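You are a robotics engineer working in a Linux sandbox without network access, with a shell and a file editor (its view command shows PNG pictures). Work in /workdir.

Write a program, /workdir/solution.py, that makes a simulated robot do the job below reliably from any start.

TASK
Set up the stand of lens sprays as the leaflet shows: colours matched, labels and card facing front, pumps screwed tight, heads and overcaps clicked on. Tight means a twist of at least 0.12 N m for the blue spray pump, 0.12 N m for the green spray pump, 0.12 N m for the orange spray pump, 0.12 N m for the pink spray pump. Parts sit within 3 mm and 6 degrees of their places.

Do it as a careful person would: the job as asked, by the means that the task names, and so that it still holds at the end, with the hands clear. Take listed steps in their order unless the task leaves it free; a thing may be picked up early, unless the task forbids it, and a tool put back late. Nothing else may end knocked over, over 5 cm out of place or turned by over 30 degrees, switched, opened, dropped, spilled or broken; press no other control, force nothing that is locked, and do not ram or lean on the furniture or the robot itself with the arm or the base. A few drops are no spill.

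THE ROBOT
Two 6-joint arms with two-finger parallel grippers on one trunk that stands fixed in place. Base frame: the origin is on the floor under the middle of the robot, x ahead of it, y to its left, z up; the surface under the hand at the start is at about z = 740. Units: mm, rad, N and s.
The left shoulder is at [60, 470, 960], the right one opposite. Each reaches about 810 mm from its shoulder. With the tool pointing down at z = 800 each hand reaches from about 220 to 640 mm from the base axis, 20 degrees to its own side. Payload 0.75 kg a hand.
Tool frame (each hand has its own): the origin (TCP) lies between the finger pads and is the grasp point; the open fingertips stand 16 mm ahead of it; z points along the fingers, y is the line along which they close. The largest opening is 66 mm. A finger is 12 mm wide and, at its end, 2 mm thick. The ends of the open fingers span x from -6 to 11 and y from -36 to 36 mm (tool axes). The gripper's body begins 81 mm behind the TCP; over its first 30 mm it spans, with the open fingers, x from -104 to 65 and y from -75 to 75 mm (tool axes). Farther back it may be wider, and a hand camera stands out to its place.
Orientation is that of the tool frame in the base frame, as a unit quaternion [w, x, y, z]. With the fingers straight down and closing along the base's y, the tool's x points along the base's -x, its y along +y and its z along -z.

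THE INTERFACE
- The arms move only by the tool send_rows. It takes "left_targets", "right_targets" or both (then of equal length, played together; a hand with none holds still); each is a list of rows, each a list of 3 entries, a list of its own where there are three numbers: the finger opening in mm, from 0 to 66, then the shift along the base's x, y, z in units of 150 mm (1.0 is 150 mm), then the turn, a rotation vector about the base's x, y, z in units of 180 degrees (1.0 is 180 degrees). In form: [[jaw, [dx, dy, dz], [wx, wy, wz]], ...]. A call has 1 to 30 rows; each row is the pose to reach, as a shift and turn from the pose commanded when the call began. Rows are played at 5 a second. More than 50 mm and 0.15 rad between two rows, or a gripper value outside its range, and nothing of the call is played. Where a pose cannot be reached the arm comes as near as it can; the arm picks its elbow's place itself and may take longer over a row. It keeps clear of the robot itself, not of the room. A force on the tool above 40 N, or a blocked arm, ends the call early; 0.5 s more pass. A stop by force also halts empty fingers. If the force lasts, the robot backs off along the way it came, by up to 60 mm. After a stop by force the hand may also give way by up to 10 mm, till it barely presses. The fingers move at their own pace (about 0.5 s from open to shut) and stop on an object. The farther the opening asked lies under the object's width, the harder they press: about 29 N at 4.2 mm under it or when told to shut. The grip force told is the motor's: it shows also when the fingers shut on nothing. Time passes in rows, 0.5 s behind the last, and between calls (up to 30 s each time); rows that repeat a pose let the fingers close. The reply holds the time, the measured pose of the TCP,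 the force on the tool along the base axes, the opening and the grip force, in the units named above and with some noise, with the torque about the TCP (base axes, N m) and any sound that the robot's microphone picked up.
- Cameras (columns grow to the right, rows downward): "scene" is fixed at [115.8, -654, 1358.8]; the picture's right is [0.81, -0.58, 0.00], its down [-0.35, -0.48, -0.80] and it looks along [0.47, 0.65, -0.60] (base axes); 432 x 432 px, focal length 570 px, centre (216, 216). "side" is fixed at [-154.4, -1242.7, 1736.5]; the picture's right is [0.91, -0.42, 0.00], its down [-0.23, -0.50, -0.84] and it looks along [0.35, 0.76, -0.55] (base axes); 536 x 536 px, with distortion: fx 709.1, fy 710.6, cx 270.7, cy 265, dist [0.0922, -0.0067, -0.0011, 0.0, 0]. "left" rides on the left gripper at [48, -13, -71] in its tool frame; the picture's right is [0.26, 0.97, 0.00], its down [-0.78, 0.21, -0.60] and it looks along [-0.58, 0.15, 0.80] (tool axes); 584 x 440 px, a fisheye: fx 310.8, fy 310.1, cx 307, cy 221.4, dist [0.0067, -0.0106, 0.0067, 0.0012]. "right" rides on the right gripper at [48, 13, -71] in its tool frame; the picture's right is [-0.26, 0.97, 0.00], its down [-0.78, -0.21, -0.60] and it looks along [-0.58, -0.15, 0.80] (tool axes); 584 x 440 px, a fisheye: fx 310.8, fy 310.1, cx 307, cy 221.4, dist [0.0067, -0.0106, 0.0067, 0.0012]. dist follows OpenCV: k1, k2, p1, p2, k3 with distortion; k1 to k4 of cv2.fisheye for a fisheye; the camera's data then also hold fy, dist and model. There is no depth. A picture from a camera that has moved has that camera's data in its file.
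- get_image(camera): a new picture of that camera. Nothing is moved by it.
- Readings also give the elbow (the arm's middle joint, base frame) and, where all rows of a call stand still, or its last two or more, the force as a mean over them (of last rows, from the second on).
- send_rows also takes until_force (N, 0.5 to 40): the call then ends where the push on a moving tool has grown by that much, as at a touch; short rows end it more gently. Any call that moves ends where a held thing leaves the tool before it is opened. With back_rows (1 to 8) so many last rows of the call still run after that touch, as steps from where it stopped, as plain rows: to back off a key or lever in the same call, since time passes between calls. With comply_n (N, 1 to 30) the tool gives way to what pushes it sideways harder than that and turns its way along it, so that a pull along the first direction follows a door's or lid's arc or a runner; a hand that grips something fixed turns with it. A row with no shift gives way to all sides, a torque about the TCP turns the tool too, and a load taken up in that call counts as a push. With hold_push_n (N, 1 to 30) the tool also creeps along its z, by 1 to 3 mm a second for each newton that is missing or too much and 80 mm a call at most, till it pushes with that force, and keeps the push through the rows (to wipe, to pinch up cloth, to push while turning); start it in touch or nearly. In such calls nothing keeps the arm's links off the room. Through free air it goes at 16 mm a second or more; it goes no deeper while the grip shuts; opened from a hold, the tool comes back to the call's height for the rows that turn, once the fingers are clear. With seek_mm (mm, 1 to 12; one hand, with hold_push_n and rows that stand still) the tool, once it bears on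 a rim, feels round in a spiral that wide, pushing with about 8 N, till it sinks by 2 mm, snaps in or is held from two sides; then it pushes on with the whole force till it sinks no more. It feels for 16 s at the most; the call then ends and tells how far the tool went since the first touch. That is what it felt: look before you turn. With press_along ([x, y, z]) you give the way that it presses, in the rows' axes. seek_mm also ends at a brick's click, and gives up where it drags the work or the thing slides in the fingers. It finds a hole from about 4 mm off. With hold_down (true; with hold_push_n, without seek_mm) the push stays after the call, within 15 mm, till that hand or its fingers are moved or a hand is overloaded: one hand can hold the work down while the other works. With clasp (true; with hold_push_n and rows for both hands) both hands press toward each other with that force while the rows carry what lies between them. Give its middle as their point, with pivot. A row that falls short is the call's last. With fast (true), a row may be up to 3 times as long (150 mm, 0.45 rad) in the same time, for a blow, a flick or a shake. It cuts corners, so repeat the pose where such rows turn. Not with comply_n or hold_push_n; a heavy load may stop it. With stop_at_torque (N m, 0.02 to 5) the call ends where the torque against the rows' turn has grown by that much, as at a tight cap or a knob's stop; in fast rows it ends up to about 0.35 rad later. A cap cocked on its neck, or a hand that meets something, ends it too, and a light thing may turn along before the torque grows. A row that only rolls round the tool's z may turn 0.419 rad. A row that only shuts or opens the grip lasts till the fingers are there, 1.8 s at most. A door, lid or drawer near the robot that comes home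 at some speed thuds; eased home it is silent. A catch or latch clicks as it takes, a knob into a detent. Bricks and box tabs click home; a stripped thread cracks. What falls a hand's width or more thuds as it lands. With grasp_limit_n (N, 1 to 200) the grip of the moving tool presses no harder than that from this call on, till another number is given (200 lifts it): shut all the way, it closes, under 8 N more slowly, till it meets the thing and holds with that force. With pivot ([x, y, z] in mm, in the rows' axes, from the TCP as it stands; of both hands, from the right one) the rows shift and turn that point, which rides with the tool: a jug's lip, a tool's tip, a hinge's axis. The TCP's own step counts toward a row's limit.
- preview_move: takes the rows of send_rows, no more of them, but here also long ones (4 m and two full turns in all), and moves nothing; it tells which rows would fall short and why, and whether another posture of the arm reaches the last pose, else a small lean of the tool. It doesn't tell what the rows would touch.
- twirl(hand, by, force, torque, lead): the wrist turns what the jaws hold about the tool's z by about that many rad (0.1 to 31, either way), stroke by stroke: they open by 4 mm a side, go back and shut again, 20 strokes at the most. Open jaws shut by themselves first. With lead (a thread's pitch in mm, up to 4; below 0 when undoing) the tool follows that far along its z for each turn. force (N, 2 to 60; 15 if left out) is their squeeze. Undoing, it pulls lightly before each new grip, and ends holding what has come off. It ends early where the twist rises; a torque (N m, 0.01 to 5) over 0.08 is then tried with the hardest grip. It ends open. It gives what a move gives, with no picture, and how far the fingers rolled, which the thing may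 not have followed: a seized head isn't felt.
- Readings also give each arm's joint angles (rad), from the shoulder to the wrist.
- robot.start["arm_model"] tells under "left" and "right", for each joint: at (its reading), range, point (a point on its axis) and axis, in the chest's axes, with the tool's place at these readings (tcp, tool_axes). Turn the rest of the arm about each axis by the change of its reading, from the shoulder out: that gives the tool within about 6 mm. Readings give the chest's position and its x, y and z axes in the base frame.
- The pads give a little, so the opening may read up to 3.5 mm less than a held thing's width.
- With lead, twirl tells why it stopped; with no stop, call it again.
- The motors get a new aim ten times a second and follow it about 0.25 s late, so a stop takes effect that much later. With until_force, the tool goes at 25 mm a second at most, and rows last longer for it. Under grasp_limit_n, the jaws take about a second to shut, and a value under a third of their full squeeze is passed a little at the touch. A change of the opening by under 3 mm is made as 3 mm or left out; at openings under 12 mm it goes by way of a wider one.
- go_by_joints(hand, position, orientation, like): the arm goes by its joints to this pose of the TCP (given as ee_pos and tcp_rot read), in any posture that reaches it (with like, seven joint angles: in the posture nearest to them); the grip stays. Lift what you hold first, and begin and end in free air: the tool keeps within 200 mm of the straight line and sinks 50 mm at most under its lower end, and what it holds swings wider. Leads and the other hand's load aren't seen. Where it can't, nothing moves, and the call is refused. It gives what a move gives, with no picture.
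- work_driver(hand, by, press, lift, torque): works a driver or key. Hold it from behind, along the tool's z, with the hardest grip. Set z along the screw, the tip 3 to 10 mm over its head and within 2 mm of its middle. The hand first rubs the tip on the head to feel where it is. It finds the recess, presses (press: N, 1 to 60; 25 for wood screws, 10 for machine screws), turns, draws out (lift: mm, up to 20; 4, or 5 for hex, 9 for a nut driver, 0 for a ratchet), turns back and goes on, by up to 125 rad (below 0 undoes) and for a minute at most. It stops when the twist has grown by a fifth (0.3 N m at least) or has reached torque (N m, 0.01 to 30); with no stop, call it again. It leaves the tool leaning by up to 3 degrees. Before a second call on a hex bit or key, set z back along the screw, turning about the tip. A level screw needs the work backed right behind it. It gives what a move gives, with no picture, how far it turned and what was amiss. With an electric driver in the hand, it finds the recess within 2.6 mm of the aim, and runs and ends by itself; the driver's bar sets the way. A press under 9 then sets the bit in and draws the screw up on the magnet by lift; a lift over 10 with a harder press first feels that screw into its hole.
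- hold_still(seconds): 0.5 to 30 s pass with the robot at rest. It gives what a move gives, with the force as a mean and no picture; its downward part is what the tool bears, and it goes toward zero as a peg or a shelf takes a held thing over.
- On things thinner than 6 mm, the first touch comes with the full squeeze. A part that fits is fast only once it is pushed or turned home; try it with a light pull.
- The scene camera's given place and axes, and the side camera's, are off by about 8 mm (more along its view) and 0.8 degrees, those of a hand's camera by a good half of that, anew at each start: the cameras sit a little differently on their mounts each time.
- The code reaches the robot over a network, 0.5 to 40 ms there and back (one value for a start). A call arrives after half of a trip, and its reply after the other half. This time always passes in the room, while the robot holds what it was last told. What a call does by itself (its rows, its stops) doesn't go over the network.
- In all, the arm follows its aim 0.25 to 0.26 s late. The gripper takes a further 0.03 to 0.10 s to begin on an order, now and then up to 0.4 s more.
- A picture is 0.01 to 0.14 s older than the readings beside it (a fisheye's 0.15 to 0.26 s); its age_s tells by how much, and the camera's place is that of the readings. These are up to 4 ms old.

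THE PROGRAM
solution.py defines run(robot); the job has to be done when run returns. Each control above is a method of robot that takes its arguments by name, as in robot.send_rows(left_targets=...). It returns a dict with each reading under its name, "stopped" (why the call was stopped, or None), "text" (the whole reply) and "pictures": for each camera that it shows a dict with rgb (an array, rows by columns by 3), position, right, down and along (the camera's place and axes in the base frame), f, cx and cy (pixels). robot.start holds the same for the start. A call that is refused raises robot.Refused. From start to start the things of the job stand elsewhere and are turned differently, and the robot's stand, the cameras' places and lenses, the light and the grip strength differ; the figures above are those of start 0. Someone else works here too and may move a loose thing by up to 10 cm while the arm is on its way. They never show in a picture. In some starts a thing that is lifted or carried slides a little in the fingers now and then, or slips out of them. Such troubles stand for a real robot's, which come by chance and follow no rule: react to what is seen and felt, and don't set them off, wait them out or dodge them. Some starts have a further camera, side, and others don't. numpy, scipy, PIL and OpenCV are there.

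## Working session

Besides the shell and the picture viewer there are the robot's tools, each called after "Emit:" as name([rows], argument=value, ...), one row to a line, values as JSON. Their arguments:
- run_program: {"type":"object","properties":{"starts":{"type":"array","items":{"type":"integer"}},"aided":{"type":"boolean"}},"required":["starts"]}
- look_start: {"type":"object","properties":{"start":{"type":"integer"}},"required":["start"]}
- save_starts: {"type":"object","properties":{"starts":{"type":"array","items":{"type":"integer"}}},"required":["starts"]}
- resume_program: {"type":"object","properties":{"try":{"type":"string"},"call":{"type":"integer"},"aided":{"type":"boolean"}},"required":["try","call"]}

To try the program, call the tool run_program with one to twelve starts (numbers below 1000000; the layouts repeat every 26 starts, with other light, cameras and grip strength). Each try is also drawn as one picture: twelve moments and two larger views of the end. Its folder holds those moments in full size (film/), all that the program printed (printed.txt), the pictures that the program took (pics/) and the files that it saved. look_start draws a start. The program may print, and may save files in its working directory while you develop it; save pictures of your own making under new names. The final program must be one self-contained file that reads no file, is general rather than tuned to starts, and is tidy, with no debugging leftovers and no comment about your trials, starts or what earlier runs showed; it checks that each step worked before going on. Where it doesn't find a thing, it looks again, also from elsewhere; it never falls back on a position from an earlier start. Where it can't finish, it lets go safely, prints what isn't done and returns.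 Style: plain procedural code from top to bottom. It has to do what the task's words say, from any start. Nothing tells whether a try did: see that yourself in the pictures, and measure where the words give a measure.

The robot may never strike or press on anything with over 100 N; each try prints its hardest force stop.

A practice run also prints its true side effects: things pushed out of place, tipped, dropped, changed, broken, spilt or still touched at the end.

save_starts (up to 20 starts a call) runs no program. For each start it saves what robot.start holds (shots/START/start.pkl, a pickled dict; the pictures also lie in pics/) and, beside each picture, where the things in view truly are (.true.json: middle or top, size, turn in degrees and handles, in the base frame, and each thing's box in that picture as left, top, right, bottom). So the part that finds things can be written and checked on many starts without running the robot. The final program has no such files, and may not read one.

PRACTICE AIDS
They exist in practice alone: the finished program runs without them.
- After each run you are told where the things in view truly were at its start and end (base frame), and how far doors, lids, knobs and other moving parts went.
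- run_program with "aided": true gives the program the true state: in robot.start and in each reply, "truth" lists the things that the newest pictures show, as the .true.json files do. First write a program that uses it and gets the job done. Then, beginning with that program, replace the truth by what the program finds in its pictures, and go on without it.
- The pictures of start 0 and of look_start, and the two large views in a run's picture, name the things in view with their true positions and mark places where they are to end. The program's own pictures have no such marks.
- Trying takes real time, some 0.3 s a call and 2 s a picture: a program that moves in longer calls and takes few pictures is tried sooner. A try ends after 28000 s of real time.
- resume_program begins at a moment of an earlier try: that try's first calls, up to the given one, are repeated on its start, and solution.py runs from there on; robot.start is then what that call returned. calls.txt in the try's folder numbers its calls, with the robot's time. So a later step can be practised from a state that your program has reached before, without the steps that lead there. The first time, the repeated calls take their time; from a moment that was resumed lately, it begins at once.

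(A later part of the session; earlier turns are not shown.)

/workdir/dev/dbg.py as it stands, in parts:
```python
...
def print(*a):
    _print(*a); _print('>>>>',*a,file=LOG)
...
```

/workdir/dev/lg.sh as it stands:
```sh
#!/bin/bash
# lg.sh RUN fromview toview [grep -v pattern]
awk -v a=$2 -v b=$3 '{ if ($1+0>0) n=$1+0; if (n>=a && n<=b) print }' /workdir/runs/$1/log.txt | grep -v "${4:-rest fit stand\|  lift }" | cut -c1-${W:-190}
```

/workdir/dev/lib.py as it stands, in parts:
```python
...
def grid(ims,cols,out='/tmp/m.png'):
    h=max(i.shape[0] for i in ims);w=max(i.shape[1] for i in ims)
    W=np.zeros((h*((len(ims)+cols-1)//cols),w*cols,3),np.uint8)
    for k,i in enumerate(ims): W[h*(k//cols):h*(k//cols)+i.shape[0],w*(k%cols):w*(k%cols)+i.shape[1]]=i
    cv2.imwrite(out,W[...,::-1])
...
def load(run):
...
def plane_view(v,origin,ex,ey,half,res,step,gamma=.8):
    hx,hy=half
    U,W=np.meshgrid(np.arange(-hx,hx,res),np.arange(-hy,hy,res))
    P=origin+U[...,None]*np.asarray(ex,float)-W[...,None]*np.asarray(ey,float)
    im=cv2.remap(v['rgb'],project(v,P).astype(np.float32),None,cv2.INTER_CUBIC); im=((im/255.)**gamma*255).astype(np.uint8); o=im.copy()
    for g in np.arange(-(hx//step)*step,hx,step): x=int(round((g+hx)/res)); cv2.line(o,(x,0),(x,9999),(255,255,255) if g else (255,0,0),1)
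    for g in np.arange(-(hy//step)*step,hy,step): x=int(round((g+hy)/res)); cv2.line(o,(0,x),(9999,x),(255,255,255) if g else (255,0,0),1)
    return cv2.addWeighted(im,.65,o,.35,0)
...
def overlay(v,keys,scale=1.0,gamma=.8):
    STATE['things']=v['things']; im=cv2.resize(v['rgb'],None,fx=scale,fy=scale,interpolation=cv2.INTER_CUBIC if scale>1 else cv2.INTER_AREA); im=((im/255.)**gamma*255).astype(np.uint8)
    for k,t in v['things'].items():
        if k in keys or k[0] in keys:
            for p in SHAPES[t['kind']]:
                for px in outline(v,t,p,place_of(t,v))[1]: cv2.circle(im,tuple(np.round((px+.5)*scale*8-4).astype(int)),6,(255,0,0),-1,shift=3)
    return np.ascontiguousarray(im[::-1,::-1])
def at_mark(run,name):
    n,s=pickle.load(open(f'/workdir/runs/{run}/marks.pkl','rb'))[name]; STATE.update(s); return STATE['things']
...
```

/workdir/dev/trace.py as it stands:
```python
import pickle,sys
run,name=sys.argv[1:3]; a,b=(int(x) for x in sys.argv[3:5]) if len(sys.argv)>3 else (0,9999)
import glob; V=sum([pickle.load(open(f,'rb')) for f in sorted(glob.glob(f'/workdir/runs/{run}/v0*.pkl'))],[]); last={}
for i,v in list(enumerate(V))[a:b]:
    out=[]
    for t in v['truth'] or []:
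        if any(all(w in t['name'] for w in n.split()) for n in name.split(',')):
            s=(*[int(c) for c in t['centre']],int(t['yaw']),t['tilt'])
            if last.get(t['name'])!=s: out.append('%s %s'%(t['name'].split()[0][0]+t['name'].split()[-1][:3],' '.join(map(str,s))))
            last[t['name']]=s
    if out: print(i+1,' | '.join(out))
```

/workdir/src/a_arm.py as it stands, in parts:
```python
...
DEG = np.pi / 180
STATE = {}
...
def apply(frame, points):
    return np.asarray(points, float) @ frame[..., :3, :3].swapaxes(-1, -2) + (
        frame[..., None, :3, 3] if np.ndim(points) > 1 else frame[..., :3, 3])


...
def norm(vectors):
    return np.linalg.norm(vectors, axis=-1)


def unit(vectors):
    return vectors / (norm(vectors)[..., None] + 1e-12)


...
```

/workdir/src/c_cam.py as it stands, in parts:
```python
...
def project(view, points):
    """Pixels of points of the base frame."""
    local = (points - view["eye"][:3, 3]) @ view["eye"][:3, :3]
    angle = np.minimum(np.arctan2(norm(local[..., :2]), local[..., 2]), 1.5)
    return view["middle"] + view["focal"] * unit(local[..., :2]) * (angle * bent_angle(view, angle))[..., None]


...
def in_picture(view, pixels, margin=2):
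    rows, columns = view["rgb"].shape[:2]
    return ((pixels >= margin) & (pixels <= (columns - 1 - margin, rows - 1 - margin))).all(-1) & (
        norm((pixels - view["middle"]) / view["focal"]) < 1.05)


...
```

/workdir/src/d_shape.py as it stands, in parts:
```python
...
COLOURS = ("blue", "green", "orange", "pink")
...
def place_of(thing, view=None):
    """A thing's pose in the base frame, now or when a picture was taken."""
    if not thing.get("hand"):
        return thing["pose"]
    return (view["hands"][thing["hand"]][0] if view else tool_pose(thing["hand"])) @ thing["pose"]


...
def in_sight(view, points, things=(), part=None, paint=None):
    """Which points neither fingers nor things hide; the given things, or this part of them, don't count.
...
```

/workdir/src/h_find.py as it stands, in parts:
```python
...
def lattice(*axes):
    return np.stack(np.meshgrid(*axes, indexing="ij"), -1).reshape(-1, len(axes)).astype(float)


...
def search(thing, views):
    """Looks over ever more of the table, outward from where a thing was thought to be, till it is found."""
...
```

```bash
cd /workdir && cat > /tmp/a.py <<'E'
exec(open('/workdir/dev/lib.py').read())
V,_=load('023_start4'); S=V[30]['things']['fixtures',None]['pose']
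o=apply(S,(185,-140,150)); best=[]
for i,v in enumerate(V):
    P=o+np.array([[0,y,z] for y in(-120,120) for z in (-80,110)])
    STATE['things']={}
    ok=in_picture(v,project(v,P)).mean()*in_sight(v,o+lattice([0],np.arange(-120,121,30),np.arange(-80,110,30))).mean()
    best.append((ok/norm(v['eye'][:3,3]-o)*abs(unit(v['eye'][:3,3]-o)[0]),i))
best.sort(reverse=True); print(best[:6])
grid([plane_view(V[i],o,(0,-1,0),(0.15,0,1),(230,160),.4,1000,1) for _,i in (best[0],best[5])],1)
E
python3 /tmp/a.py; python3 dev/trace.py 023_start4 "green bottle,green overcap" 410 420
```

```text
[(np.float64(0.002972051355677661), 99), (np.float64(0.002780972276761433), 96), (np.float64(0.002471588569973144), 14), (np.float64(0.002303579490928712), 389), (np.float64(0.002303579490928712), 387), (np.float64(0.0022644655985191425), 407)]
411 gbot 470 93 796 -92 2 | gove 473 91 856 -52 8
412 gbot 470 93 796 -92 1 | gove 473 91 855 -52 8
413 gbot 470 92 796 -92 1 | gove 475 91 854 -52 8
415 gbot 470 93 796 -92 0 | gove 470 93 851 -58 0
```

View /tmp/m.png

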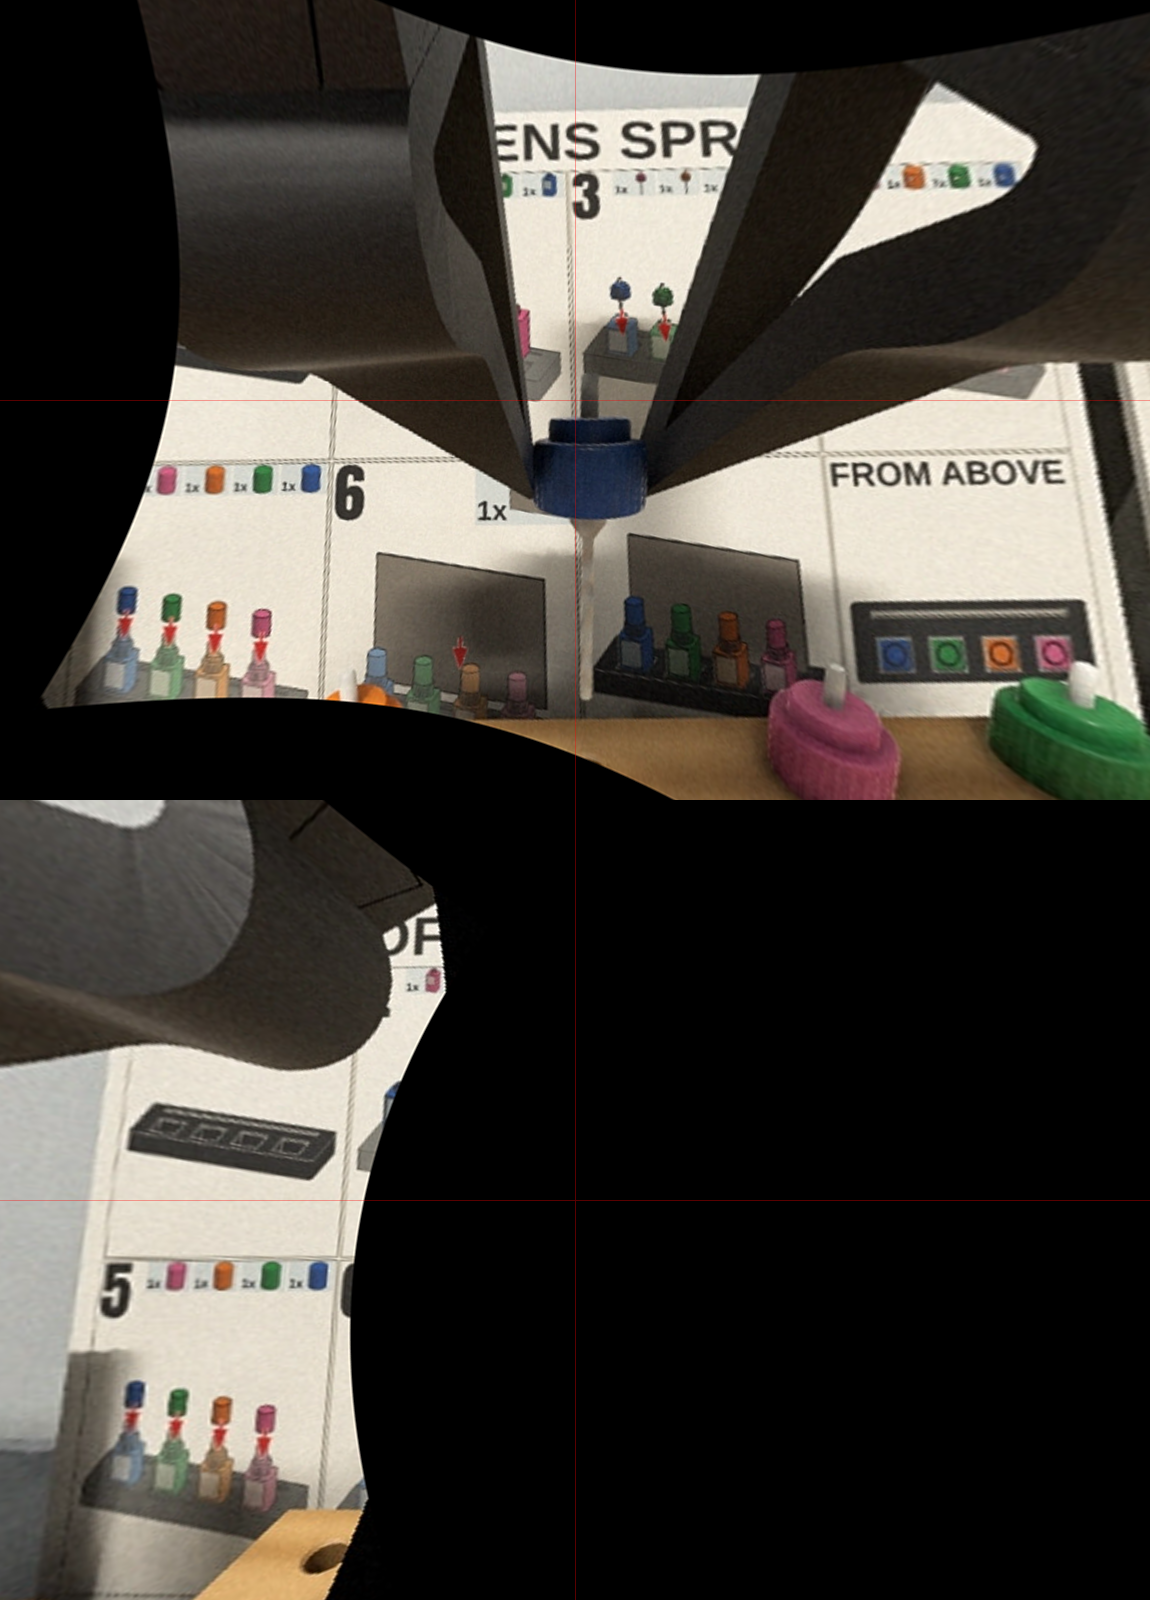

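```bash
cd /workdir && for s in 6 8; do grep "PLAN.*\(head\|cap\)\|>>>>\|inspect.*\(head\|cap\)" runs/023_start$s/log.txt | tr -d "'" | sed 's/\.0\([],]\)/\1/g' | cut -c1-200; done | head -60; for s in 1 2 3 4 5 7 11 14 20; do echo -n "$s: "; for k in bottle pump head cap card; do echo -n "$k $(grep -c "PLAN.*$k" runs/023_start$s/log.txt) "; done; echo; done
```

```text
 266 PLAN blue head ([(right, (13.8), [([-64, 65], , 1.7), ([75, 65], , 0.7)]), (left, (13.8), [([-15, 55], , 0.7), ([-48, 55], , 0.0)])], (0))
 272 PLAN blue head ([(left, (13.8), [([-16, 85], , 5.8), ([-15, 85], , 2.2)]), (left, (13.8), [([-0, 55], , 0.7), ([-33, 55], , 0.0)])], (0))
 278 PLAN blue head ([(left, (13.8), [([177, 85], , 3.9), ([180, 85], , 2.2)]), (left, (13.8), [([-0, 55], , 0.7), ([-33, 55], , 0.0)])], (0))
 284 PLAN blue head ([(left, (13.8), [([-1, 55], , 1.7), ([-33, 55], , 0.0)])], (0))
 300 PLAN green head ([(right, (13.8), [([-17, 65], , 1.6), ([15, 65], , 0.7)]), (left, (13.8), [([-0, 45], , 1.2), ([-32, 45], , 0.7)])], (0))
 306 PLAN green head ([(right, (13.8), [([28, 80], , 3.8), ([-30, 80], , 1.6)]), (right, (13.8), [([-0, 45], , 1.2), ([28, 45], , 0.7)])], (0))
 312 PLAN green head ([(right, (13.8), [([180, 85], , 4.0), ([180, 85], , 2.2)]), (right, (13.8), [([-0, 45], , 1.2), ([28, 45], , 0.7)])], (0))
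 318 PLAN green head ([(right, (13.8), [([151, 80], , 3.1), ([150, 80], , 1.6)]), (right, (13.8), [([-0, 45], , 1.2), ([28, 45], , 0.7)])], (0))
 324 PLAN green head ([(right, (13.8), [([-179, 85], , 3.9), ([180, 85], , 2.2)]), (right, (13.8), [([-0, 45], , 1.2), ([28, 45], , 0.7)])], (0))
 330 PLAN green head ([(right, (13.8), [([152, 80], , 3.2), ([150, 80], , 1.6)]), (right, (13.8), [([-0, 45], , 1.2), ([28, 45], , 0.7)])], (0))
>>>> green head: the green head could not be taken the right way round
 340 inspect green head [ 412.34 -149.27  761.81] [ 0.97 -0.22  0.  ] 1.0 [-0.84  0.54 -0.  ] ((0.4829782271953565), (0.0))
 341 inspect green head [ 414.12 -147.69  761.01] [ 0.9  -0.44  0.  ] 1.0 None ((2.3262557865995386), (0.0))
 341 PLAN green head ([(right, (13.8), [([123, 75], , 2.5), ([90, 75], , 1.2)]), (left, (13.8), [([-90, 45], , 1.2), ([-33, 45], , 0.7)])], (0))
 347 PLAN green head ([(right, (13.8), [([90, 85], , 5.2), ([120, 85], , 2.2)]), (right, (13.8), [([-0, 45], , 1.2), ([27, 45], , 0.7)])], (0))
 353 PLAN green head ([(right, (13.8), [([-58, 90], , 13.3), ([-30, 90], , 3.2)]), (right, (13.8), [([-0, 45], , 1.2), ([27, 45], , 0.7)])], (0))
 359 PLAN green head ([(right, (13.8), [([146, 80], , 3.2), ([150, 80], , 1.6)]), (right, (13.8), [([-0, 45], , 1.2), ([27, 45], , 0.7)])], (0))
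 365 PLAN green head ([(right, (13.8), [([-179, 85], , 4.3), ([180, 85], , 2.2)]), (right, (13.8), [([-0, 45], , 1.2), ([27, 45], , 0.7)])], (0))
 371 PLAN green head ([(right, (13.8), [([151, 80], , 3.2), ([150, 80], , 1.6)]), (right, (13.8), [([-0, 45], , 1.2), ([27, 45], , 0.7)])], (0))
>>>> green head: the green head could not be taken the right way round
 379 inspect green head [ 412.75 -148.31  763.05] [ 0.98 -0.21  0.  ] 1.0 [-1.    0.03 -0.  ] ((0.0), (0.0))
 380 inspect green head [ 412.91 -147.66  762.46] [ 0.96 -0.29  0.  ] 1.0 None ((2.343814344653747), (0.0))
 380 PLAN green head ([(right, (13.8), [([4, 45], , 1.8), ([27, 45], , 0.7)])], (0))
 396 PLAN orange head ([(right, (13.8), [([44, 65], , 2.4), ([43, 65], , 1.3)])], (0))
 412 PLAN pink head ([(right, (13.8), [([-2, 60], , 1.4), ([-4, 60], , 0.0)])], (0))
 428 PLAN blue cap ([(right, (22), [([176, 80], , 3.2), ([-30, 80], , 1.9)]), (left, (22), [([-30, 45], F, 4.3), ([-65, 45], , 0.5)])], (0))
 434 PLAN blue cap ([(right, (22), [([-29, 90], , 37.7), ([33, 90], , 3.2)]), (left, (22), [([-30, 45], F, 4.3), ([-65, 45], , 0.5)])], (0))
 440 PLAN blue cap ([(right, (22), [([160, 90], , 31.0), ([33, 90], , 3.2)]), (left, (22), [([-30, 45], F, 4.3), ([-65, 45], , 0.5)])], (0))
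 446 PLAN blue cap ([(right, (22), [([161, 90], , 25.5), ([33, 90], , 3.2)]), (left, (22), [([-30, 45], F, 4.3), ([-65, 45], , 0.5)])], (0))
 452 PLAN blue cap ([(right, (22), [([163, 90], , 24.0), ([33, 90], , 3.2)]), (left, (22), [([-30, 45], F, 4.3), ([-65, 45], , 0.5)])], (0))
 458 PLAN blue cap ([(right, (22), [([161, 90], , 30.4), ([33, 90], , 3.2)]), (left, (22), [([-30, 45], F, 4.3), ([-65, 45], , 0.5)])], (0))
>>>> blue cap: the blue cap could not be taken the right way round
 466 inspect blue cap [413.9  -76.94 765.49] [ 0. -0. -1.] -0.0 [-0.87  0.5  -0.  ] ((0.0), (-0.1096096953921927))
 467 inspect blue cap [414.48 -76.65 766.07] [ 0. -0. -1.] -0.0 None ((0.0), (-1.3750187450723903))
 467 PLAN blue cap ([(left, (22), [([-30, 45], F, 5.1), ([-64, 45], , 0.5)])], (0))
 483 PLAN green cap ([(right, (22), [([-156, 80], , 3.1), ([180, 80], , 1.9)]), (right, (22), [([-0, 45], F, 4.2), ([27, 45], , 0.8)])], (0))
>>>> green cap: no way is found to move the green cap
 491 inspect green cap [ 414.44 -148.36  764.75] [ 0. -0. -1.] 0.0 [-1.    0.01 -0.  ] ((0.0), (0.0))
 492 inspect green cap [ 414.5  -147.58  766.94] [ 0. -0. -1.] -0.0 [ 1.   -0.01  0.  ] ((0.0), (-0.7373397147167443))
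 493 inspect green cap [ 414.69 -147.64  766.63] [ 0. -0. -1.] -0.0 None ((2.346094488126629), (-0.6468522845364806))
 493 PLAN green cap ([(right, (22), [([-1, 45], , 1.7), ([25, 45], F, 3.8)])], (0))
 545 PLAN orange cap ([(right, (22), [([-90, 55], , 0.5), ([42, 55], , 0.0)])], (0))
>>>> orange cap: the orange pump is not where it was
>>>> orange cap: the orange pump is not where it was
 568 inspect orange cap [419.59   0.18 768.15] [ 1. -0.  0.] 1.0 None ((0.0), (-1.616514158118146))
 569 inspect orange cap [419.83  -0.23 767.79] [ 1. -0.  0.] 1.0 None ((0.0), (-3.1978080800322823))
 569 PLAN orange cap ([(right, (22), [([15, 55], , 0.4), ([42, 55], , 0.0)])], (0))
>>>> orange cap: the orange pump is not where it was
 589 PLAN pink cap ([(right, (22), [([-90, 60], , 0.7), ([12, 60], , 0.0)])], (0))
>>>> card: the fingers did not close on the card
>>>> card: the fingers did not close on the card
>>>> card: the fingers did not close on the card
>>>> card: the fingers did not close on the card
>>>> Not done: card
 219 PLAN blue head ([(right, (13.8), [([-16, 65], , 1.7), ([-15, 65], , 0.7)]), (left, (13.8), [([0, 60], , 0.6), ([-4, 60], , 0.0)])], (0))
 225 PLAN blue head ([(left, (13.8), [([-2, 60], , 1.5), ([-4, 60], , 0.0)])], (0))
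 241 PLAN green head ([(right, (13.8), [([45, 65], , 2.3), ([42, 65], , 6.1)])], (0))
>>>> green head: the green head cannot be brought to its place as it is held
>>>> green head: the green head cannot be brought to its place as it is held
 250 inspect green head [361.61 -73.56 757.9 ] [ 0.39  0.92 -0.  ] 1.0 None ((2.473199786329358), (0.09955529334766915))
1: bottle 6 pump 4 head 6 cap 2 card 3 
2: bottle 4 pump 4 head 7 cap 2 card 0 
3: bottle 6 pump 4 head 7 cap 4 card 5 
4: bottle 5 pump 4 head 6 cap 7 card 1 
5: bottle 5 pump 4 head 4 cap 8 card 1 
7: bottle 6 pump 3 head 4 cap 4 card 3 
11: bottle 5 pump 4 head 7 cap 5 card 4 
14: bottle 6 pump 4 head 5 cap 6 card 0 
20: bottle 6 pump 5 head 12 cap 0 card 3 
```

```bash
cd /workdir && grep "green pump" runs/023_start7/log.txt | head -5 | cut -c1-200; cat > /tmp/a.py <<'E'
exec(open('/workdir/dev/lib.py').read())
th=at_mark('023_start7','pump_blue')
for k,t in th.items():
    if k[0] in('pump','fixtures','stand'): print(k,t['pose'][:3,3],t['pose'][2,2],t.get('sure'))
E
python3 /tmp/a.py; cat src/f_plan.py
```

```text
  23 inspect green pump [765.5  137.32 755.02] [-0.  0. -1.] 0.0 None [array([0.64, 0.24, 0.67, 0.44, 0.8 ]), array([0.55, 0.21, 0.67, 0.54, 0.85])]
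  23 inspect green pump [765.5  137.32 755.02] [-0.  0. -1.] 0.0 None [array([0.64, 0.24, 0.67, 0.44, 0.8 ]), array([0.55, 0.21, 0.67, 0.54, 0.85])]
  23 inspect green pump [765.5  137.32 755.02] [-0.  0. -1.] 0.0 None [array([0.64, 0.24, 0.67, 0.44, 0.8 ]), array([0.55, 0.21, 0.67, 0.54, 0.85])]
  23 inspect green pump [765.5  137.32 755.02] [-0.  0. -1.] 0.0 None [array([0.64, 0.24, 0.67, 0.44, 0.8 ]), array([0.55, 0.21, 0.67, 0.54, 0.85])]
  23 inspect green pump [765.5  137.32 755.02] [-0.  0. -1.] 0.0 None [array([0.64, 0.24, 0.67, 0.44, 0.8 ]), array([0.55, 0.21, 0.67, 0.54, 0.85])]
('stand', None) [527.97  21.24 752.67] 0.9999999999999998 None
('fixtures', None) [525.86  21.31 752.1 ] 0.9999999999999999 None
('pump', 'blue') [ 641.01 -113.47  807.17] 1.0 True
('pump', 'pink') [ 641.07 -173.44  807.61] 1.0 True
('pump', 'green') [766.05 129.66 755.23] 1.5469823391141714e-11 True
('pump', 'orange') [642.64 -51.29 806.84] 1.0 True
# ---------------------------------------------------------------- keeping clear

def hand_balls(hand, jaw):
    """Points with radii that fill a hand, in its tool frame."""
    balls = []
    for side in (-1, 1):
        for z in (16, 10, 3, -5, -13, -20, -28, -36):
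            x0, x1, y0, y1 = (np.interp(-z, -FINGER[:, 0], FINGER[:, k]) for k in range(1, 5))
            balls += [[x, side * (jaw / 2 + y), z, 0] for x in (x0, (x0 + x1) / 2, x1) for y in (y0, y1)]
        balls += [[x, side * (jaw / 2 + 17), z, 12] for x in (-15, 14) for z in (-48, -66)]
    balls += [[x, y, -95, 16] for x in (-14, 10) for y in np.linspace(-61, 61, 7)]
    balls += [[-4, 0, -125, 35], [-4, 0, -165, 36], [0, 0, -205, 42], [-78, 0, -120, 31], [-45, 0, -122, 16],
              [53, 13 * SIDE[hand], -77, 14], [36, 13 * SIDE[hand], -86, 9]]
    balls = np.array(balls, float)
    return balls + np.outer(0.03 * np.maximum(-balls[:, 2], 0), (0, 0, 0, 1)) + (0, PAD[1], 0, 0)


def arm_balls(hand, q):
    """Places along the forearm, for one or many sets of joint angles."""
    places = linkage(hand, q)[1]
    return places[..., 3:4, :] + np.linspace(0.18, 1, 6)[:, None] * (places[..., 2:3, :] - places[..., 3:4, :])


def outer_points(thing):
    """Points that cover a thing, in its own frame."""
    points = np.vstack([part["edges"][:, 0] for part in SHAPES[thing["kind"]]])
    return points[np.unique((points / 7).round(), axis=0, return_index=True)[1]]


def load_of(hand):
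    return next((thing for thing in STATE["things"].values() if thing.get("hand") == hand), None)


def gaps(points, radii, skip=(), far=40.0):
    """The distance of balls from the nearest thing, up to a limit."""
    gap = np.full(points.shape[:-1], far)
    flat, radii = points.reshape(-1, 3), np.broadcast_to(radii, gap.shape).ravel()
    for thing in STATE["things"].values():
        if among(thing, skip):
            continue
        frame, parts = place_of(thing), SHAPES[thing["kind"]]
        for part in parts[:1] if thing["kind"] in ("card", "stand", "holder") else parts:
            corners = apply(frame, part["corners"])
            near = np.nonzero(np.abs(flat[:, 2] - corners[:, 2].mean()) < np.ptp(corners[:, 2]) / 2 + far + radii)[0]
            near = near[(np.abs(flat[near] - corners.mean(0)).T < np.ptp(corners, axis=0)[:, None] / 2 + far + radii[near]).all(0)]
            planes = part["planes"] @ inverse(frame)
            depth = (flat[near] @ planes[:, :3].T + planes[:, 3]).max(1) - radii[near]
            gap.ravel()[near] = np.minimum(gap.ravel()[near], depth)
    return gap


def clearance(hand, tools, jaw=None, skip=(), loaded=True, alone=False):
    """How far the arm and its load stay from everything else, for many tool poses."""
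    balls, load = hand_balls(hand, opening(hand) if jaw is None else jaw), load_of(hand)
    if load and loaded:
        balls = np.vstack([balls, np.pad(apply(load["pose"], outer_points(load)), ((0, 0), (0, 1)))])
    points = np.concatenate([apply(tools, balls[:, :3]), arm_balls(hand, solve_joints(hand, tools))], 1)
    radii = np.r_[balls[:, 3], np.full(6, 42.0)]
    gap = gaps(points, radii, tuple(skip) + (load,))
    gap = np.minimum(gap, np.maximum(points[..., 0] - 185, points[..., 2] - 870) - radii).min(1)
    if not alone:
        other = OTHER[hand]
        coarse = np.array([[0, 0, -10, 25 + opening(other) / 4], [0, 0, -50, 35 + opening(other) / 4], [0, -45, -92, 42],
                           [0, 45, -92, 42], [45, 0, -80, 28], [-75, 0, -120, 38], [0, 0, -150, 45], [0, 0, -205, 45]])
        centres = np.vstack([apply(tool_pose(other), coarse[:, :3]), arm_balls(other, joints(other))])
        for centre, radius in zip(centres, np.r_[coarse[:, 3], np.full(6, 45.0)]):
            gap = np.minimum(gap, (norm(points - centre) - radii).min(1) - radius - 10)
    return gap


def ways_out(hand, q):
    """First steps from joint angles into the open: none, upward ones, and those that gain the most room."""
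    tool, around = forward(hand, q), unit(lattice(*[[-1, 0, 1]] * 3))
    back = unit((shoulder(hand) - tool[:3, 3]) * (1, 1, 0))
    room = sum(clearance(hand, moved(tool, far * around)) for far in (20, 40, 70)) + 4 * around @ (UP + back)
    room[joint_room(hand, moved(tool, 65 * around)) < 0] = -np.inf
    best, second = 65 * around[np.argsort(-room)[:2]]
    ways = [[45 * UP], [100 * UP + 10 * back], [170 * UP + 50 * back], [70 * UP + 120 * back],
            [best], [second], [best, best + 90 * UP + 50 * back]]
    return [[]] + [list(solve_joints(hand, moved(tool, way))) for way in ways if joint_room(hand, moved(tool, way)).min() > 0]


def route(hand, goal):
    """Joint angles of a clear way to a tool pose, or None."""
    begin, end = joints(hand), solve_joints(hand, goal)
    firsts, lasts = ways_out(hand, begin), ways_out(hand, end)
    ways = [first + last[::-1] + [end] for first in firsts for last in lasts]
    chance = np.random.default_rng(0)
    for _ in range(40):
        via = (begin + end) / 2 + chance.normal((0, -0.35, 0.2, 0, 0, 0), (0.3, 0.25, 0.3, 0.1, 0.4, 0.3))
        if joint_room(hand, forward(hand, via)) > 0:
            ways.append(firsts[chance.integers(len(firsts))] + [via] + lasts[chance.integers(len(lasts))][::-1] + [end])
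    levers, narrow = np.array([600, 600, 450, 150, 200, 100]), None
    for way in sorted(ways, key=lambda way: norm(np.diff([begin] + way, axis=0) * levers).sum()):
        path = np.vstack([[begin]] + [np.linspace(a, b, int(norm((b - a) * levers) / 14) + 2)[1:]
                                      for a, b in zip([begin] + way, way)])
        gap = clearance(hand, forward(hand, path))
        gone = np.r_[0, np.cumsum(norm(np.diff(path, axis=0) * levers))]
        wide, enough = ((gap + 2 >= np.minimum(np.minimum(gap[0] + growth * gone, gap[-1] + growth * (gone[-1] - gone)), room)).all()
                        for growth, room in ((0.1, 22), (0.02, 14)))
        if wide:
            return way
        narrow = narrow or (way if enough else None)
    return narrow


def travel(hand, goal, jaw=None, pace=34.0):
    way = route(hand, goal)
    if way is None:
        raise Failed(f"the {hand} arm finds no clear way")
    for q in way[:-1]:
        drive(hand, [q], pace=pace)
    drive(hand, way[-1:], jaw=jaw, pace=pace, rest=1)
    if STATE["known"][hand]:
        learn_bias(hand)
    else:
        resume(hand)


def park(hand):
    goal = pose((300, -430 * SIDE[hand], 1010), aimed(0, 75 * DEG))
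    if load_of(hand):
        goal = pose((390, -340 * SIDE[hand], 1060), tool_pose(hand)[:3, :3])
    if norm(tool_pose(hand)[:3, 3] - goal[:3, 3]) > 30:
        travel(hand, goal)


def watch(hand, points, things=(), earlier=(), toward=None, away=150, sinking=0.0):
    """Takes a picture of points on things from a new direction, leaving the other hand room for sinking."""
    headings, pitches, aways, slants = (grid.ravel() for grid in np.meshgrid(
        np.arange(-180, 180, 12) * DEG, np.arange(30, 116, 12) * DEG, (115, 150, 200, 270), (0.25, 0.45)))
    rots, middle, lens = aimed(headings, pitches), np.mean(points, 0), STATE["lens"][hand]
    sights = np.c_[-np.sin(slants), np.full(len(slants), -0.1 * SIDE[hand]), np.cos(slants)]
    tools = pose(middle - (rots @ (lens["mount"][:3, 3] + aways[:, None] * sights)[..., None])[..., 0], rots)
    eyes = tools @ lens["mount"]
    backs = unit(eyes[:, :3, 3] - middle)
    cost = 0.6 * norm((solve_joints(hand, tools) - joints(hand)) * (2, 2, 2, 0.6, 0.6, 0.4)) + np.abs(aways - away) / 35
    for view in earlier:
        cost += 20 * np.maximum(np.abs(backs @ unit(view["eye"][:3, 3] - middle)) - 0.45, 0) ** 2
    if toward is not None:
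        cost += 8 * (1 - backs @ unit(np.asarray(toward, float)))
    order = np.argsort(cost)
    order = order[(joint_room(hand, tools[order]) > 0.06) & (tools[order, 2, 3] > MAT_TOP + 100)]
    for part in np.array_split(order, len(order) // 150 + 1):
        part = part[clearance(hand, tools[part]) > 16]
        if len(part) and sinking:
            part = part[clearance(hand, moved(tools[part], sinking * UP)) > 10]
        for k in part:
            view = dict(lens, eye=eyes[k], hands={h: (tools[k] if h == hand else tool_pose(h), opening(h)) for h in HANDS})
            if in_picture(view, project(view, points), 25).all() and in_sight(view, points, things).all() and route(hand, tools[k]):
                travel(hand, tools[k])
                return look(hand)
    return None
```

```bash
cd /workdir && cat > dev/prof.py <<'E'
import pickle,sys,re,collections
for run in sys.argv[1:]:
    T=pickle.load(open(f'runs/{run}/texts.pkl','rb')); clock=[];c=0
    for n,t in T:
        m=re.search(r'clock: ([\d.]+)',t); c=float(m.group(1)) if m else c; clock.append(c)
    M=[(l.split()[2],int(l.split()[3])) for l in open(f'runs/{run}/log.txt') if ' MARK ' in l]
    tot=collections.OrderedDict(survey=clock[M[0][1]-1])
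    for (a,i),(b,j) in zip(M,M[1:]):
        k=re.sub('_?(blue|green|orange|pink|left|right)','',a); tot[k]=tot.get(k,0)+clock[j-1]-clock[i-1]
    print(run,' '.join('%s %d'%kv for kv in tot.items()),'total',c)
E
python3 dev/prof.py 023_start8 023_start5 023_start1; sed -n 1000,1030p runs/023_start8/calls.txt | cut -c1-110; python3 - <<'E'
import json
d=json.load(open('/workdir/shots/0/pics/000_scene.true.json')) if __import__('os').path.exists('/workdir/shots/0/pics/000_scene.true.json') else None
print([t for t in (d if isinstance(d,list) else d.get('things',d)) if 'blue' in str(t)])
E
```

```text
023_start8 survey 61 bottle 322 pump 388 screw 1017 head 130 held_head 310 cap 99 held_cap 285 card 40 card_over 30 total 2687.5
023_start5 survey 124 bottle 361 pump 506 screw 1047 head 74 held_head 268 cap 255 held_cap 428 card 43 card_over 30 total 3139.4
023_start1 survey 156 bottle 308 card 103 brought 26 card_over 21 returned 71 pump 364 screw 1047 head 225 held_head 246 cap 111 held_cap 264 total 2949.2
1000 1328.0 s send_rows
1001 1330.5 s send_rows
1002 1334.0 s send_rows
1003 1337.3 s send_rows
1004 1338.0 s send_rows
1005 1339.3 s send_rows
1006 1342.9 s send_rows
1007 1346.4 s send_rows
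1008 1346.4 s get_image
1009 1347.7 s send_rows
1010 1348.4 s send_rows
1011 1350.9 s send_rows
1012 1354.4 s send_rows
1013 1357.7 s send_rows
1014 1358.4 s send_rows
1015 1359.7 s send_rows
1016 1363.2 s send_rows
1017 1366.5 s send_rows
1018 1366.5 s get_image
1019 1367.5 s send_rows
1020 1368.2 s send_rows
1021 1369.0 s send_rows
1022 1369.7 s send_rows
1023 1372.2 s send_rows
1024 1375.7 s send_rows
1025 1379.0 s send_rows
1026 1379.7 s send_rows
1027 1381.0 s send_rows
1028 1384.5 s send_rows
1029 1387.8 s send_rows
1030 1387.8 s get_image
[{'name': 'blue atomiser bottle', 'centre': [335.0, 100.0, 786.0], 'size': [34.0, 34.0, 74.0], 'yaw': 75.0, 'tilt': 0, 'foot_top_z': [749.0, 823.0], 'box': [43, 207, 72, 253]}, {'name': 'blue spray pump', 'centre': [638.0, -115.0, 795.0], 'size': [25.0, 25.0, 80.0], 'yaw': -90.0, 'tilt': 0, 'foot_top_z': [755.0, 835.0], 'box': [276, 203, 293, 223]}, {'name': 'blue spray head', 'centre': [493.0, -235.0, 756.0], 'size': [14.0, 14.0, 14.0], 'yaw': -90.0, 'tilt': 0, 'foot_top_z': [749.0, 763.0], 'box': [254, 315, 265, 330]}, {'name': 'blue overcap', 'centre': [416.0, -180.0, 760.0], 'size': [22.0, 22.0, 27.0], 'yaw': -122.0, 'tilt': 90, 'foot_top_z': [749.0, 771.0], 'box': [185, 308, 201, 333]}]
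```

```bash
cd /workdir && cat > /tmp/a.py <<'E'
import pickle,glob,re
exec(open('/workdir/dev/lib.py').read())
for s in (1,2,3,4,5,6,7,8,11,14,20):
    run=f'023_start{s}'; V=sum([pickle.load(open(f,'rb')) for f in sorted(glob.glob(f'/workdir/runs/{run}/v0*.pkl'))],[])
    L=open(f'runs/{run}/log.txt').read().split('\n')
    for c in COLOURS:
        ev=[(int(l.split()[0]),l.split()[1]) for l in L if re.search(f'(MISS|DOWN|RESULT) {c} head|held_{c}_head',l)]
        out=[]
        for i,tag in ev:
            v=V[i-1]; t=[t for t in v['truth'] if t['name']==f'{c} spray head']; e=V[min(i,len(V)-1)]
            th=e['things'].get(('head',c))
            if not t or th is None: continue
            R=place_of(th,v if th.get('hand') else None)[:3,:3]; S=v['things']['stand',None]['pose']; sy=np.arctan2(S[1,0],S[0,0])/DEG
            out.append('%s %d/%d'%(tag[:2],t[0]['yaw']+90-sy,np.arctan2(R[1,0],R[0,0])/DEG-sy))
        print(s,c,' '.join(out[:1]+out[1:][-5:]), sum('RUB' in l for l in L if l.split() and l.split()[0].isdigit() and ev and ev[0][0]<=int(l.split()[0])<=ev[-1][0]))
E
python3 /tmp/a.py
```

```text
1 blue MA -31/-32 MI 0/0 DO 0/0 DO 0/-1 RE 0/0 1
1 green MA 63/66 MI 0/0 DO 0/0 DO -1/0 RE -1/0 1
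1 orange MA 1/2 MI 0/1 DO 0/1 RE 0/0 0
1 pink MA 1/2 DO -3/-1 DO -2/-2 MI -2/-1 DO -1/-1 RE -1/0 1
2 blue MA -33/-33 MI 0/0 DO 0/-1 RE 0/0 0
2 green MA -1/-3 MI 0/0 DO 0/0 DO 3/2 RE 3/0 1
2 orange MA 94/92 MI 3/0 DO 3/1 DO 2/0 MA 3/3 1
2 pink MA 4/3 MI 1/0 DO 1/2 RE 1/0 0
3 blue MA -29/-29 MI 0/0 DO 0/0 RE 1/0 0
3 green MA -63/-64 MI 2/0 DO 3/2 DO 4/2 RE 4/0 1
3 orange MA 2/3 MI -1/0 DO -2/-2 DO -1/0 MA -1/0 1
3 pink MA 2/2 MI 0/0 MI -1/-1 DO 0/-1 RE 0/0 0
4 blue MA 1/0 MI 0/-1 MI 0/0 DO 0/0 DO 0/-1 RE 0/0 1
4 green MA 2/1 MI 2/0 DO 2/0 RE 2/0 0
4 orange MA 2/2 MI 0/0 DO -1/0 RE 0/0 0
4 pink MA 1/-1 MA 3/0 MI 5/3 DO 3/0 RE 2/0 0
5 blue MA 1/0 MI 1/-1 DO 1/-1 RE 1/0 0
5 green MA 1/0 MI 2/0 DO 2/0 DO 1/0 RE 6/0 1
5 orange MA 1/3 DO -2/1 DO -3/0 MI -2/0 DO -2/1 RE -2/0 1
5 pink MA 2/1 MI 0/0 DO -1/0 RE 0/0 0
6 blue MA 32/33 MI 0/0 DO -1/0 RE -1/0 0
6 green MA -23/-27 MI 2/0 DO 2/0 RE 3/0 0
6 orange MA 2/0 MI 6/1 DO 6/2 RE 6/0 0
6 pink MA 4/4 MI 2/0 DO 1/0 RE 1/0 0
7 blue MA -4/-4 MI 0/0 DO 0/-1 RE 1/0 0
7 green  0
7 orange MA 0/0 MI -1/0 DO -1/0 RE -1/0 0
7 pink MA 0/1 MI -2/1 DO -4/-1 RE -4/0 0
8 blue MA 0/0 MI -2/0 DO -3/-1 RE -3/0 0
8 green MA 3/1 MA 65/64 MI 2/1 DO 1/0 DO 3/0 RE 4/0 1
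8 orange MA 4/5 MI 0/2 MI 0/1 DO 0/0 DO 0/2 RE 0/0 1
8 pink MA 5/5 MI -1/0 DO -1/0 RE -2/-1 0
11 blue MA -2/-2 MA 0/0 MI 0/1 DO 0/0 RE 0/0 0
11 green MA -2/-1 MI 0/0 DO 0/1 DO -1/-1 RE -1/0 1
11 orange MA 0/0 MI 0/0 DO 0/0 RE 0/0 0
11 pink MA 0/0 MA 88/88 MA 0/3 MI -4/1 DO -3/1 RE -3/0 0
14 blue MA 26/28 MI -2/0 DO -1/1 RE -1/0 0
14 green MA -55/-57 MI 3/1 DO 3/0 MI 4/0 DO 4/0 RE 4/0 0
14 orange MA -46/-47 MI 2/1 DO 2/0 RE 1/0 0
14 pink MA -1/0 MI 0/0 DO 0/0 RE 0/0 0
20 blue MA 0/-2 MI 0/0 DO 1/0 RE 1/0 0
20 green MA 0/1 MI -2/0 DO -2/0 RE -2/0 0
20 orange MA 0/0 MI 2/0 MI 2/0 DO 1/0 MA 3/5 0
20 pink MA -70/-71 MI 0/0 MI 0/0 DO 1/0 RE 1/0 0
```

```bash
cd /workdir && dev/lg.sh 023_start6 607 620 | head -30; python3 dev/trace.py 023_start6 "card" 600 640; cat > dev/ov.py <<'E'
# ov.py RUN:i,j,k ... keys
exec(open('/workdir/dev/lib.py').read())
ims=[]; keys=sys.argv[-1].split(',')
for spec in sys.argv[1:-1]:
    run,lst=spec.split(':'); V,_=load(run)
    for i in map(int,lst.split(',')):
        im=overlay(V[i-1],keys); cv2.putText(im,f'{run.split("t")[-1]} {i} {V[i-1]["hand"]}',(2,14),0,.5,(255,255,0)); ims.append(im)
grid(ims,2 if len(ims)<5 else 3)
E
python3 dev/ov.py 023_start6:608,609,610,611 card,holder
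```

```text
 607 rest fit pink bottle 0.31 [0.69 0.06 1.38] -0.98
 607 rest fit pink pump 0.41 [-0.34 -0.14  0.54] 0.0
 607 rest fit pink cap 0.63 [-1.37 -0.49  1.3 ] 0.0
 607 RESULT pink cap [-0.77 -0.43 -2.26] -0.98
 607 MARK card 3261
 607 PLAN card ([('left', (3), [([-70.0, 30.0], '', 18.2), ([-92.0, 30.0], '', 2.5)])], (20))
 608 rest fit card 0.64 [2.96 1.02 1.45] 0.14
 609 rest fit card 0.57 [-0.01  0.01  0.02] -0.08
 610 rest fit card 0.54 [ 0.1  -0.16  0.05] -0.03
 610     desc (3.3)0.0/-0.2 (0.8)0.0/0.8 (1.2)0.0/0.5 (1.6)0.0/-1.1 (0.9)0.0/-1.5 (1.4)2.2/-0.1 (1.3)2.3/0.4 (0.7)1.9/4.6 [0.29 0.63] -0.7 
 610 width 15.8 27.3
>>>> card: the fingers did not close on the card
 610 TROUBLE card_to_slot 3279
 614 rest fit card 0.74 [-1.27  0.16 -0.5 ] 0.3
 614 PLAN card ([('left', (3), [([-71.0, 30.0], '', 16.0), ([-93.0, 30.0], '', 2.5)])], (17))
 615 rest fit card 0.63 [-0.76  0.46  0.14] 0.02
 616 rest fit card 0.57 [ 0.65 -0.48 -0.05] -0.14
 617 rest fit card 0.53 [0.06 0.03 0.05] 0.0
 617     desc (1.8)0.0/-1.8 (2.6)2.3/1.2 (1.4)0.0/1.3 (1.8)0.0/-0.0 (1.3)0.0/-0.0 (1.3)0.0/0.1 (0.9)0.0/-0.1 (0.8)1.8/2.2 [-0.39 -0.12] -0.4 
 617 width 12.9 26.5
>>>> card: the fingers did not close on the card
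 617 TROUBLE card_to_slot 3308
601 hcar 690 131 835 -90 4
611 hcar 688 131 835 -90 4
618 hcar 685 132 835 -89 4
625 hcar 682 132 835 -89 4
632 hcar 678 132 835 -88 4
```

View /tmp/m.png

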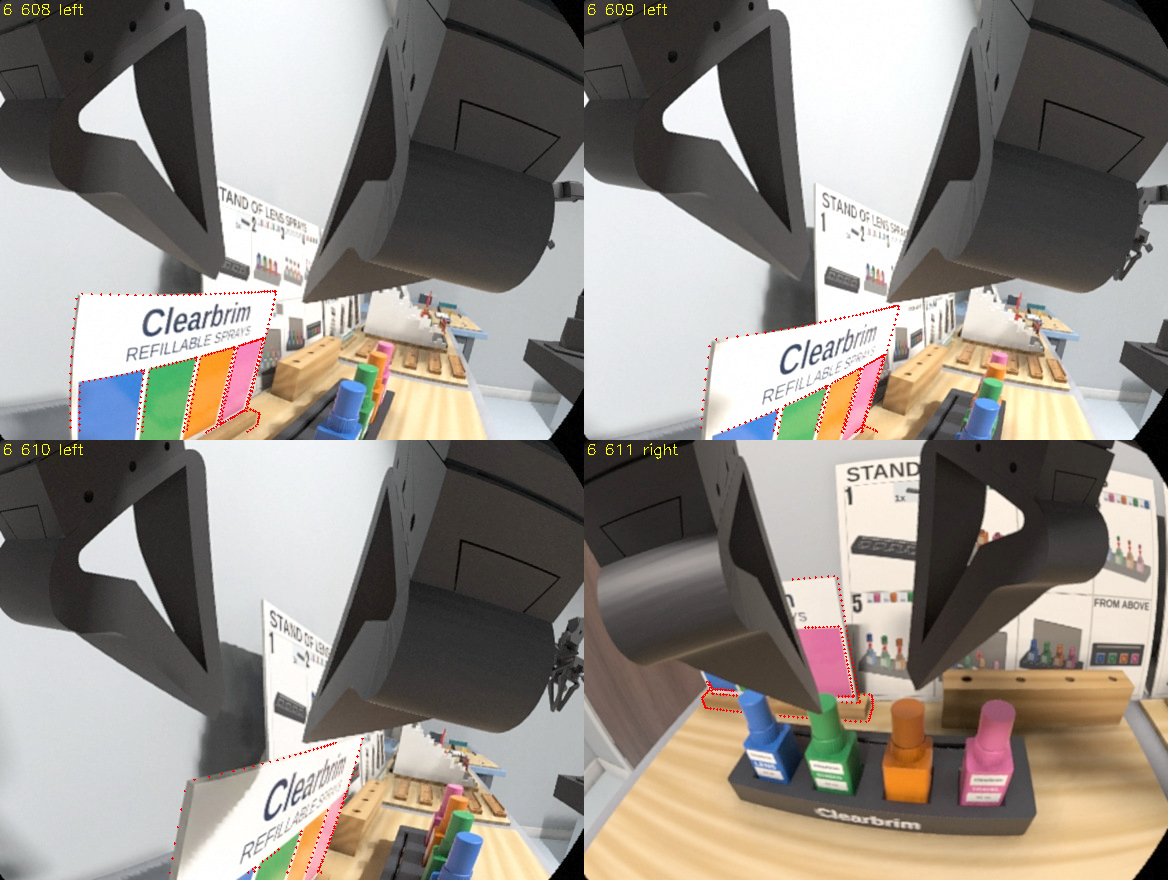

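```bash
cd /workdir && dev/lg.sh 023_start3 467 490 "  lift \|held fit" | head -40; python3 dev/trace.py 023_start3 "card" 466 492 | tr '\n' ';'; echo; echo; dev/lg.sh 023_start3 491 524 "  lift \|held fit" | head -50;  python3 dev/trace.py 023_start3 "card" 490 530 | tr '\n' ';'
```

```text
 467 rest fit stand 0.33 [-0.33 -0.34 -0.41] 0.17
 467 rest fit pink bottle 0.44 [-0.07  0.03 -0.01] 1.38
 467 rest fit pink pump 0.38 [ 0.04 -0.07 -0.1 ] -0.0
 467 rest fit pink cap 0.46 [-1.81  0.94  1.32] 0.0
 467 RESULT pink cap [-0.28  0.39  0.21] 1.38
 467 MARK card 2311
 467 PLAN card ([('left', (3), [([-86.0, 34.0], '', 2.9), ([-91.0, 30.0], '', 0.8)])], (4))
 468 rest fit card 0.6 [0.98 0.47 0.71] 0.5
 469 rest fit card 0.53 [ 0.27 -0.18 -0.03] -0.08
 470 rest fit card 0.51 [ 0.12 -0.3   0.01] -0.03
 470     desc (0.6)3.4/1.7 (1.4)0.0/1.4 [ 0.2  -0.69] 0.3 
 470 width 2.2 32.1
 470 MARK card_left 2330
 472 rest fit stand 0.25 [-1.2  -2.42 -0.48] -0.36
 472 MARK card_over 2338
 473   corner [-0.85 -2.51 30.24] [-0.26 -0.07 -0.22]
 474   corner [-0.24 -1.43 27.15] [-0.38  0.12 -0.04]
 475   corner [-1.45 -1.01 21.64] [-0.57  0.53 -0.01]
 476   corner [-0.49 -0.11 20.33] [-0.7   0.35 -0.14]
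 477   corner [-0.76  0.28 17.03] [-0.71  0.4  -0.27]
 478   corner [-0.05  0.3  16.8 ] [-0.66  0.41 -0.29]
 479   corner [ 0.16 -0.14 16.79] [-0.71  0.53 -0.18]
 480   corner [-0.04 -0.43 13.86] [-0.62  0.4  -0.24]
 481   corner [ 0.36 -4.3   5.9 ] [0.22 0.11 0.11]
 482   corner [ 0.06 -4.08  5.42] [-0.04  0.82  0.06]
 483   corner [ 1.07 -4.51  5.53] [-0.99  1.26  0.51]
 484 rest fit card 0.29 [-0.22  0.04 -0.71] -0.03
 484 MISS card 0.29 [4.6  1.01] [-0.93  1.59 -0.68]
>>>> card: it does not sit down in the groove
 484 TROUBLE card_to_slot 2364
 485 rest fit stand 0.24 [2.6  2.07 1.11] 0.16
 488 rest fit card 0.65 [ 1.98  4.62 -1.76] -0.89
 488 PLAN card ([('right', (3), [([94.0, 40.0], '', 2.8), ([89.0, 40.0], '', 0.2)])], (4))
 489 rest fit card 0.6 [-0.8   0.64  0.05] 0.35
 490 rest fit card 0.52 [0.13 0.21 0.09] 0.04
467 hcar 593 128 843 -90 4;471 hcar 512 -37 899 -91 3;473 hcar 514 -39 880 -91 3;474 hcar 514 -38 877 -91 4;475 hcar 514 -36 871 -91 4;476 hcar 515 -35 868 -91 4;477 hcar 515 -34 864 -91 4;479 hcar 515 -35 864 -91 4;480 hcar 514 -35 862 -91 4;481 hcar 514 -35 849 -91 3;482 hcar 515 -34 848 -91 2;483 hcar 516 -33 846 -91 2;484 hcar 516 -32 844 -91 2;492 hcar 512 -25 892 -91 3;

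 491 rest fit card 0.5 [ 0.16  0.   -0.15] -0.01
 491     desc (1.2)4.0/4.3 (0.6)2.8/0.1 (0.8)0.0/2.3 (1.2)0.0/0.5 (1.1)0.0/0.0 (1.0)0.0/-0.6 (0.9)0.0/0.4 (1.9)0.0/0.8 [-2.07  0.48] -0.6 
 491 width 2.2 31.9
 491 MARK card_right 2403
 493 rest fit stand 0.23 [-0.31  1.21 -0.8 ] 2.09
 493 MARK card_over 2409
 494   corner [ 2.91  2.22 38.69] [ 0.86 -0.77  0.09]
 495   corner [ 0.56  0.44 34.15] [ 0.58 -0.37  0.05]
 496   corner [-0.99 -0.27 30.06] [0.36 0.02 0.11]
 497   corner [-0.83  0.16 28.99] [0.44 0.02 0.08]
 498   corner [ 0.02  0.58 25.44] [ 0.56 -0.02 -0.03]
 499   corner [-1.03  0.63 22.4 ] [0.54 0.16 0.  ]
 500   corner [-1.28 -0.16 21.64] [0.5  0.26 0.08]
 501   corner [-1.02 -0.84 20.99] [0.49 0.29 0.14]
 502   corner [-0.76 -1.86 20.26] [-0.44  1.   -1.26]
 503   corner [-0.74 -1.82 20.25] [-0.45  1.12 -1.37]
 504   corner [-1.15 -1.58 20.28] [-0.2   0.84  0.17]
 505   corner [-0.69  7.13 29.71] [4.01 0.67 2.23]
 506   corner [-1.18  7.77 27.98] [ 0.18  0.61 -0.3 ]
 507   corner [-1.1   5.13 25.49] [ 0.28 -0.28  0.25]
 508   corner [-1.03  1.41 22.75] [ 0.44 -0.19  0.37]
 509   corner [-1.08 -0.58 19.02] [-0.02  0.41  0.28]
 510   corner [-1.35 -0.69 18.51] [-0.18  0.99  0.29]
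 511   corner [-1.4  -0.66 16.3 ] [-0.29  1.23  0.29]
 512   corner [ 0.04 -0.02 17.06] [-0.08  1.27  0.29]
 513   corner [-0.17 -0.31 14.82] [-0.14  1.36  0.35]
 514   corner [ 0.33 13.56 20.99] [ 0.96 -1.7   0.35]
 515   corner [ 0.59 12.36 21.38] [ 0.9  -0.09  0.11]
 516   corner [ 0.73 14.78 20.8 ] [0.84 0.02 0.2 ]
>>>> card: its other corner does not find the groove
 516 TROUBLE card_to_slot 2458
 517 rest fit stand 0.25 [-1.66  0.11  0.35] 0.36
 521 rest fit stand 0.27 [0.85 0.06 2.  ] 0.09
>>>> card: it is not seen over the groove
 521 TROUBLE card_to_slot 2478
 522 rest fit stand 0.32 [ 0.11  0.71 -2.28] -0.4
 524 rest fit stand 0.25 [ 1.01  1.95 -1.35] 0.11
 524 MARK card_over 2490
491 hcar 516 -32 844 -91 2;492 hcar 512 -25 892 -91 3;493 hcar 512 -25 893 -91 3;494 hcar 515 -24 886 -89 3;495 hcar 513 -26 882 -89 3;496 hcar 513 -26 879 -89 3;497 hcar 513 -25 878 -89 3;498 hcar 513 -25 873 -89 3;499 hcar 513 -26 871 -89 3;501 hcar 513 -26 870 -89 3;502 hcar 515 -27 869 -89 3;504 hcar 518 -27 869 -87 3;505 hcar 520 -27 869 -86 3;506 hcar 512 -25 871 -89 6;507 hcar 512 -27 868 -89 6;508 hcar 513 -30 864 -89 5;509 hcar 514 -31 862 -89 6;510 hcar 514 -31 861 -89 6;511 hcar 514 -32 859 -89 6;513 hcar 514 -32 857 -89 6;514 hcar 510 -28 855 -89 6;515 hcar 512 -30 855 -89 6;516 hcar 513 -27 855 -89 6;517 hcar 512 -26 867 -89 6;520 hcar 524 -45 888 -93 11;522 hcar 524 -45 889 -93 11;523 hcar 517 -29 889 -92 5;525 hcar 518 -30 878 -92 6;
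```

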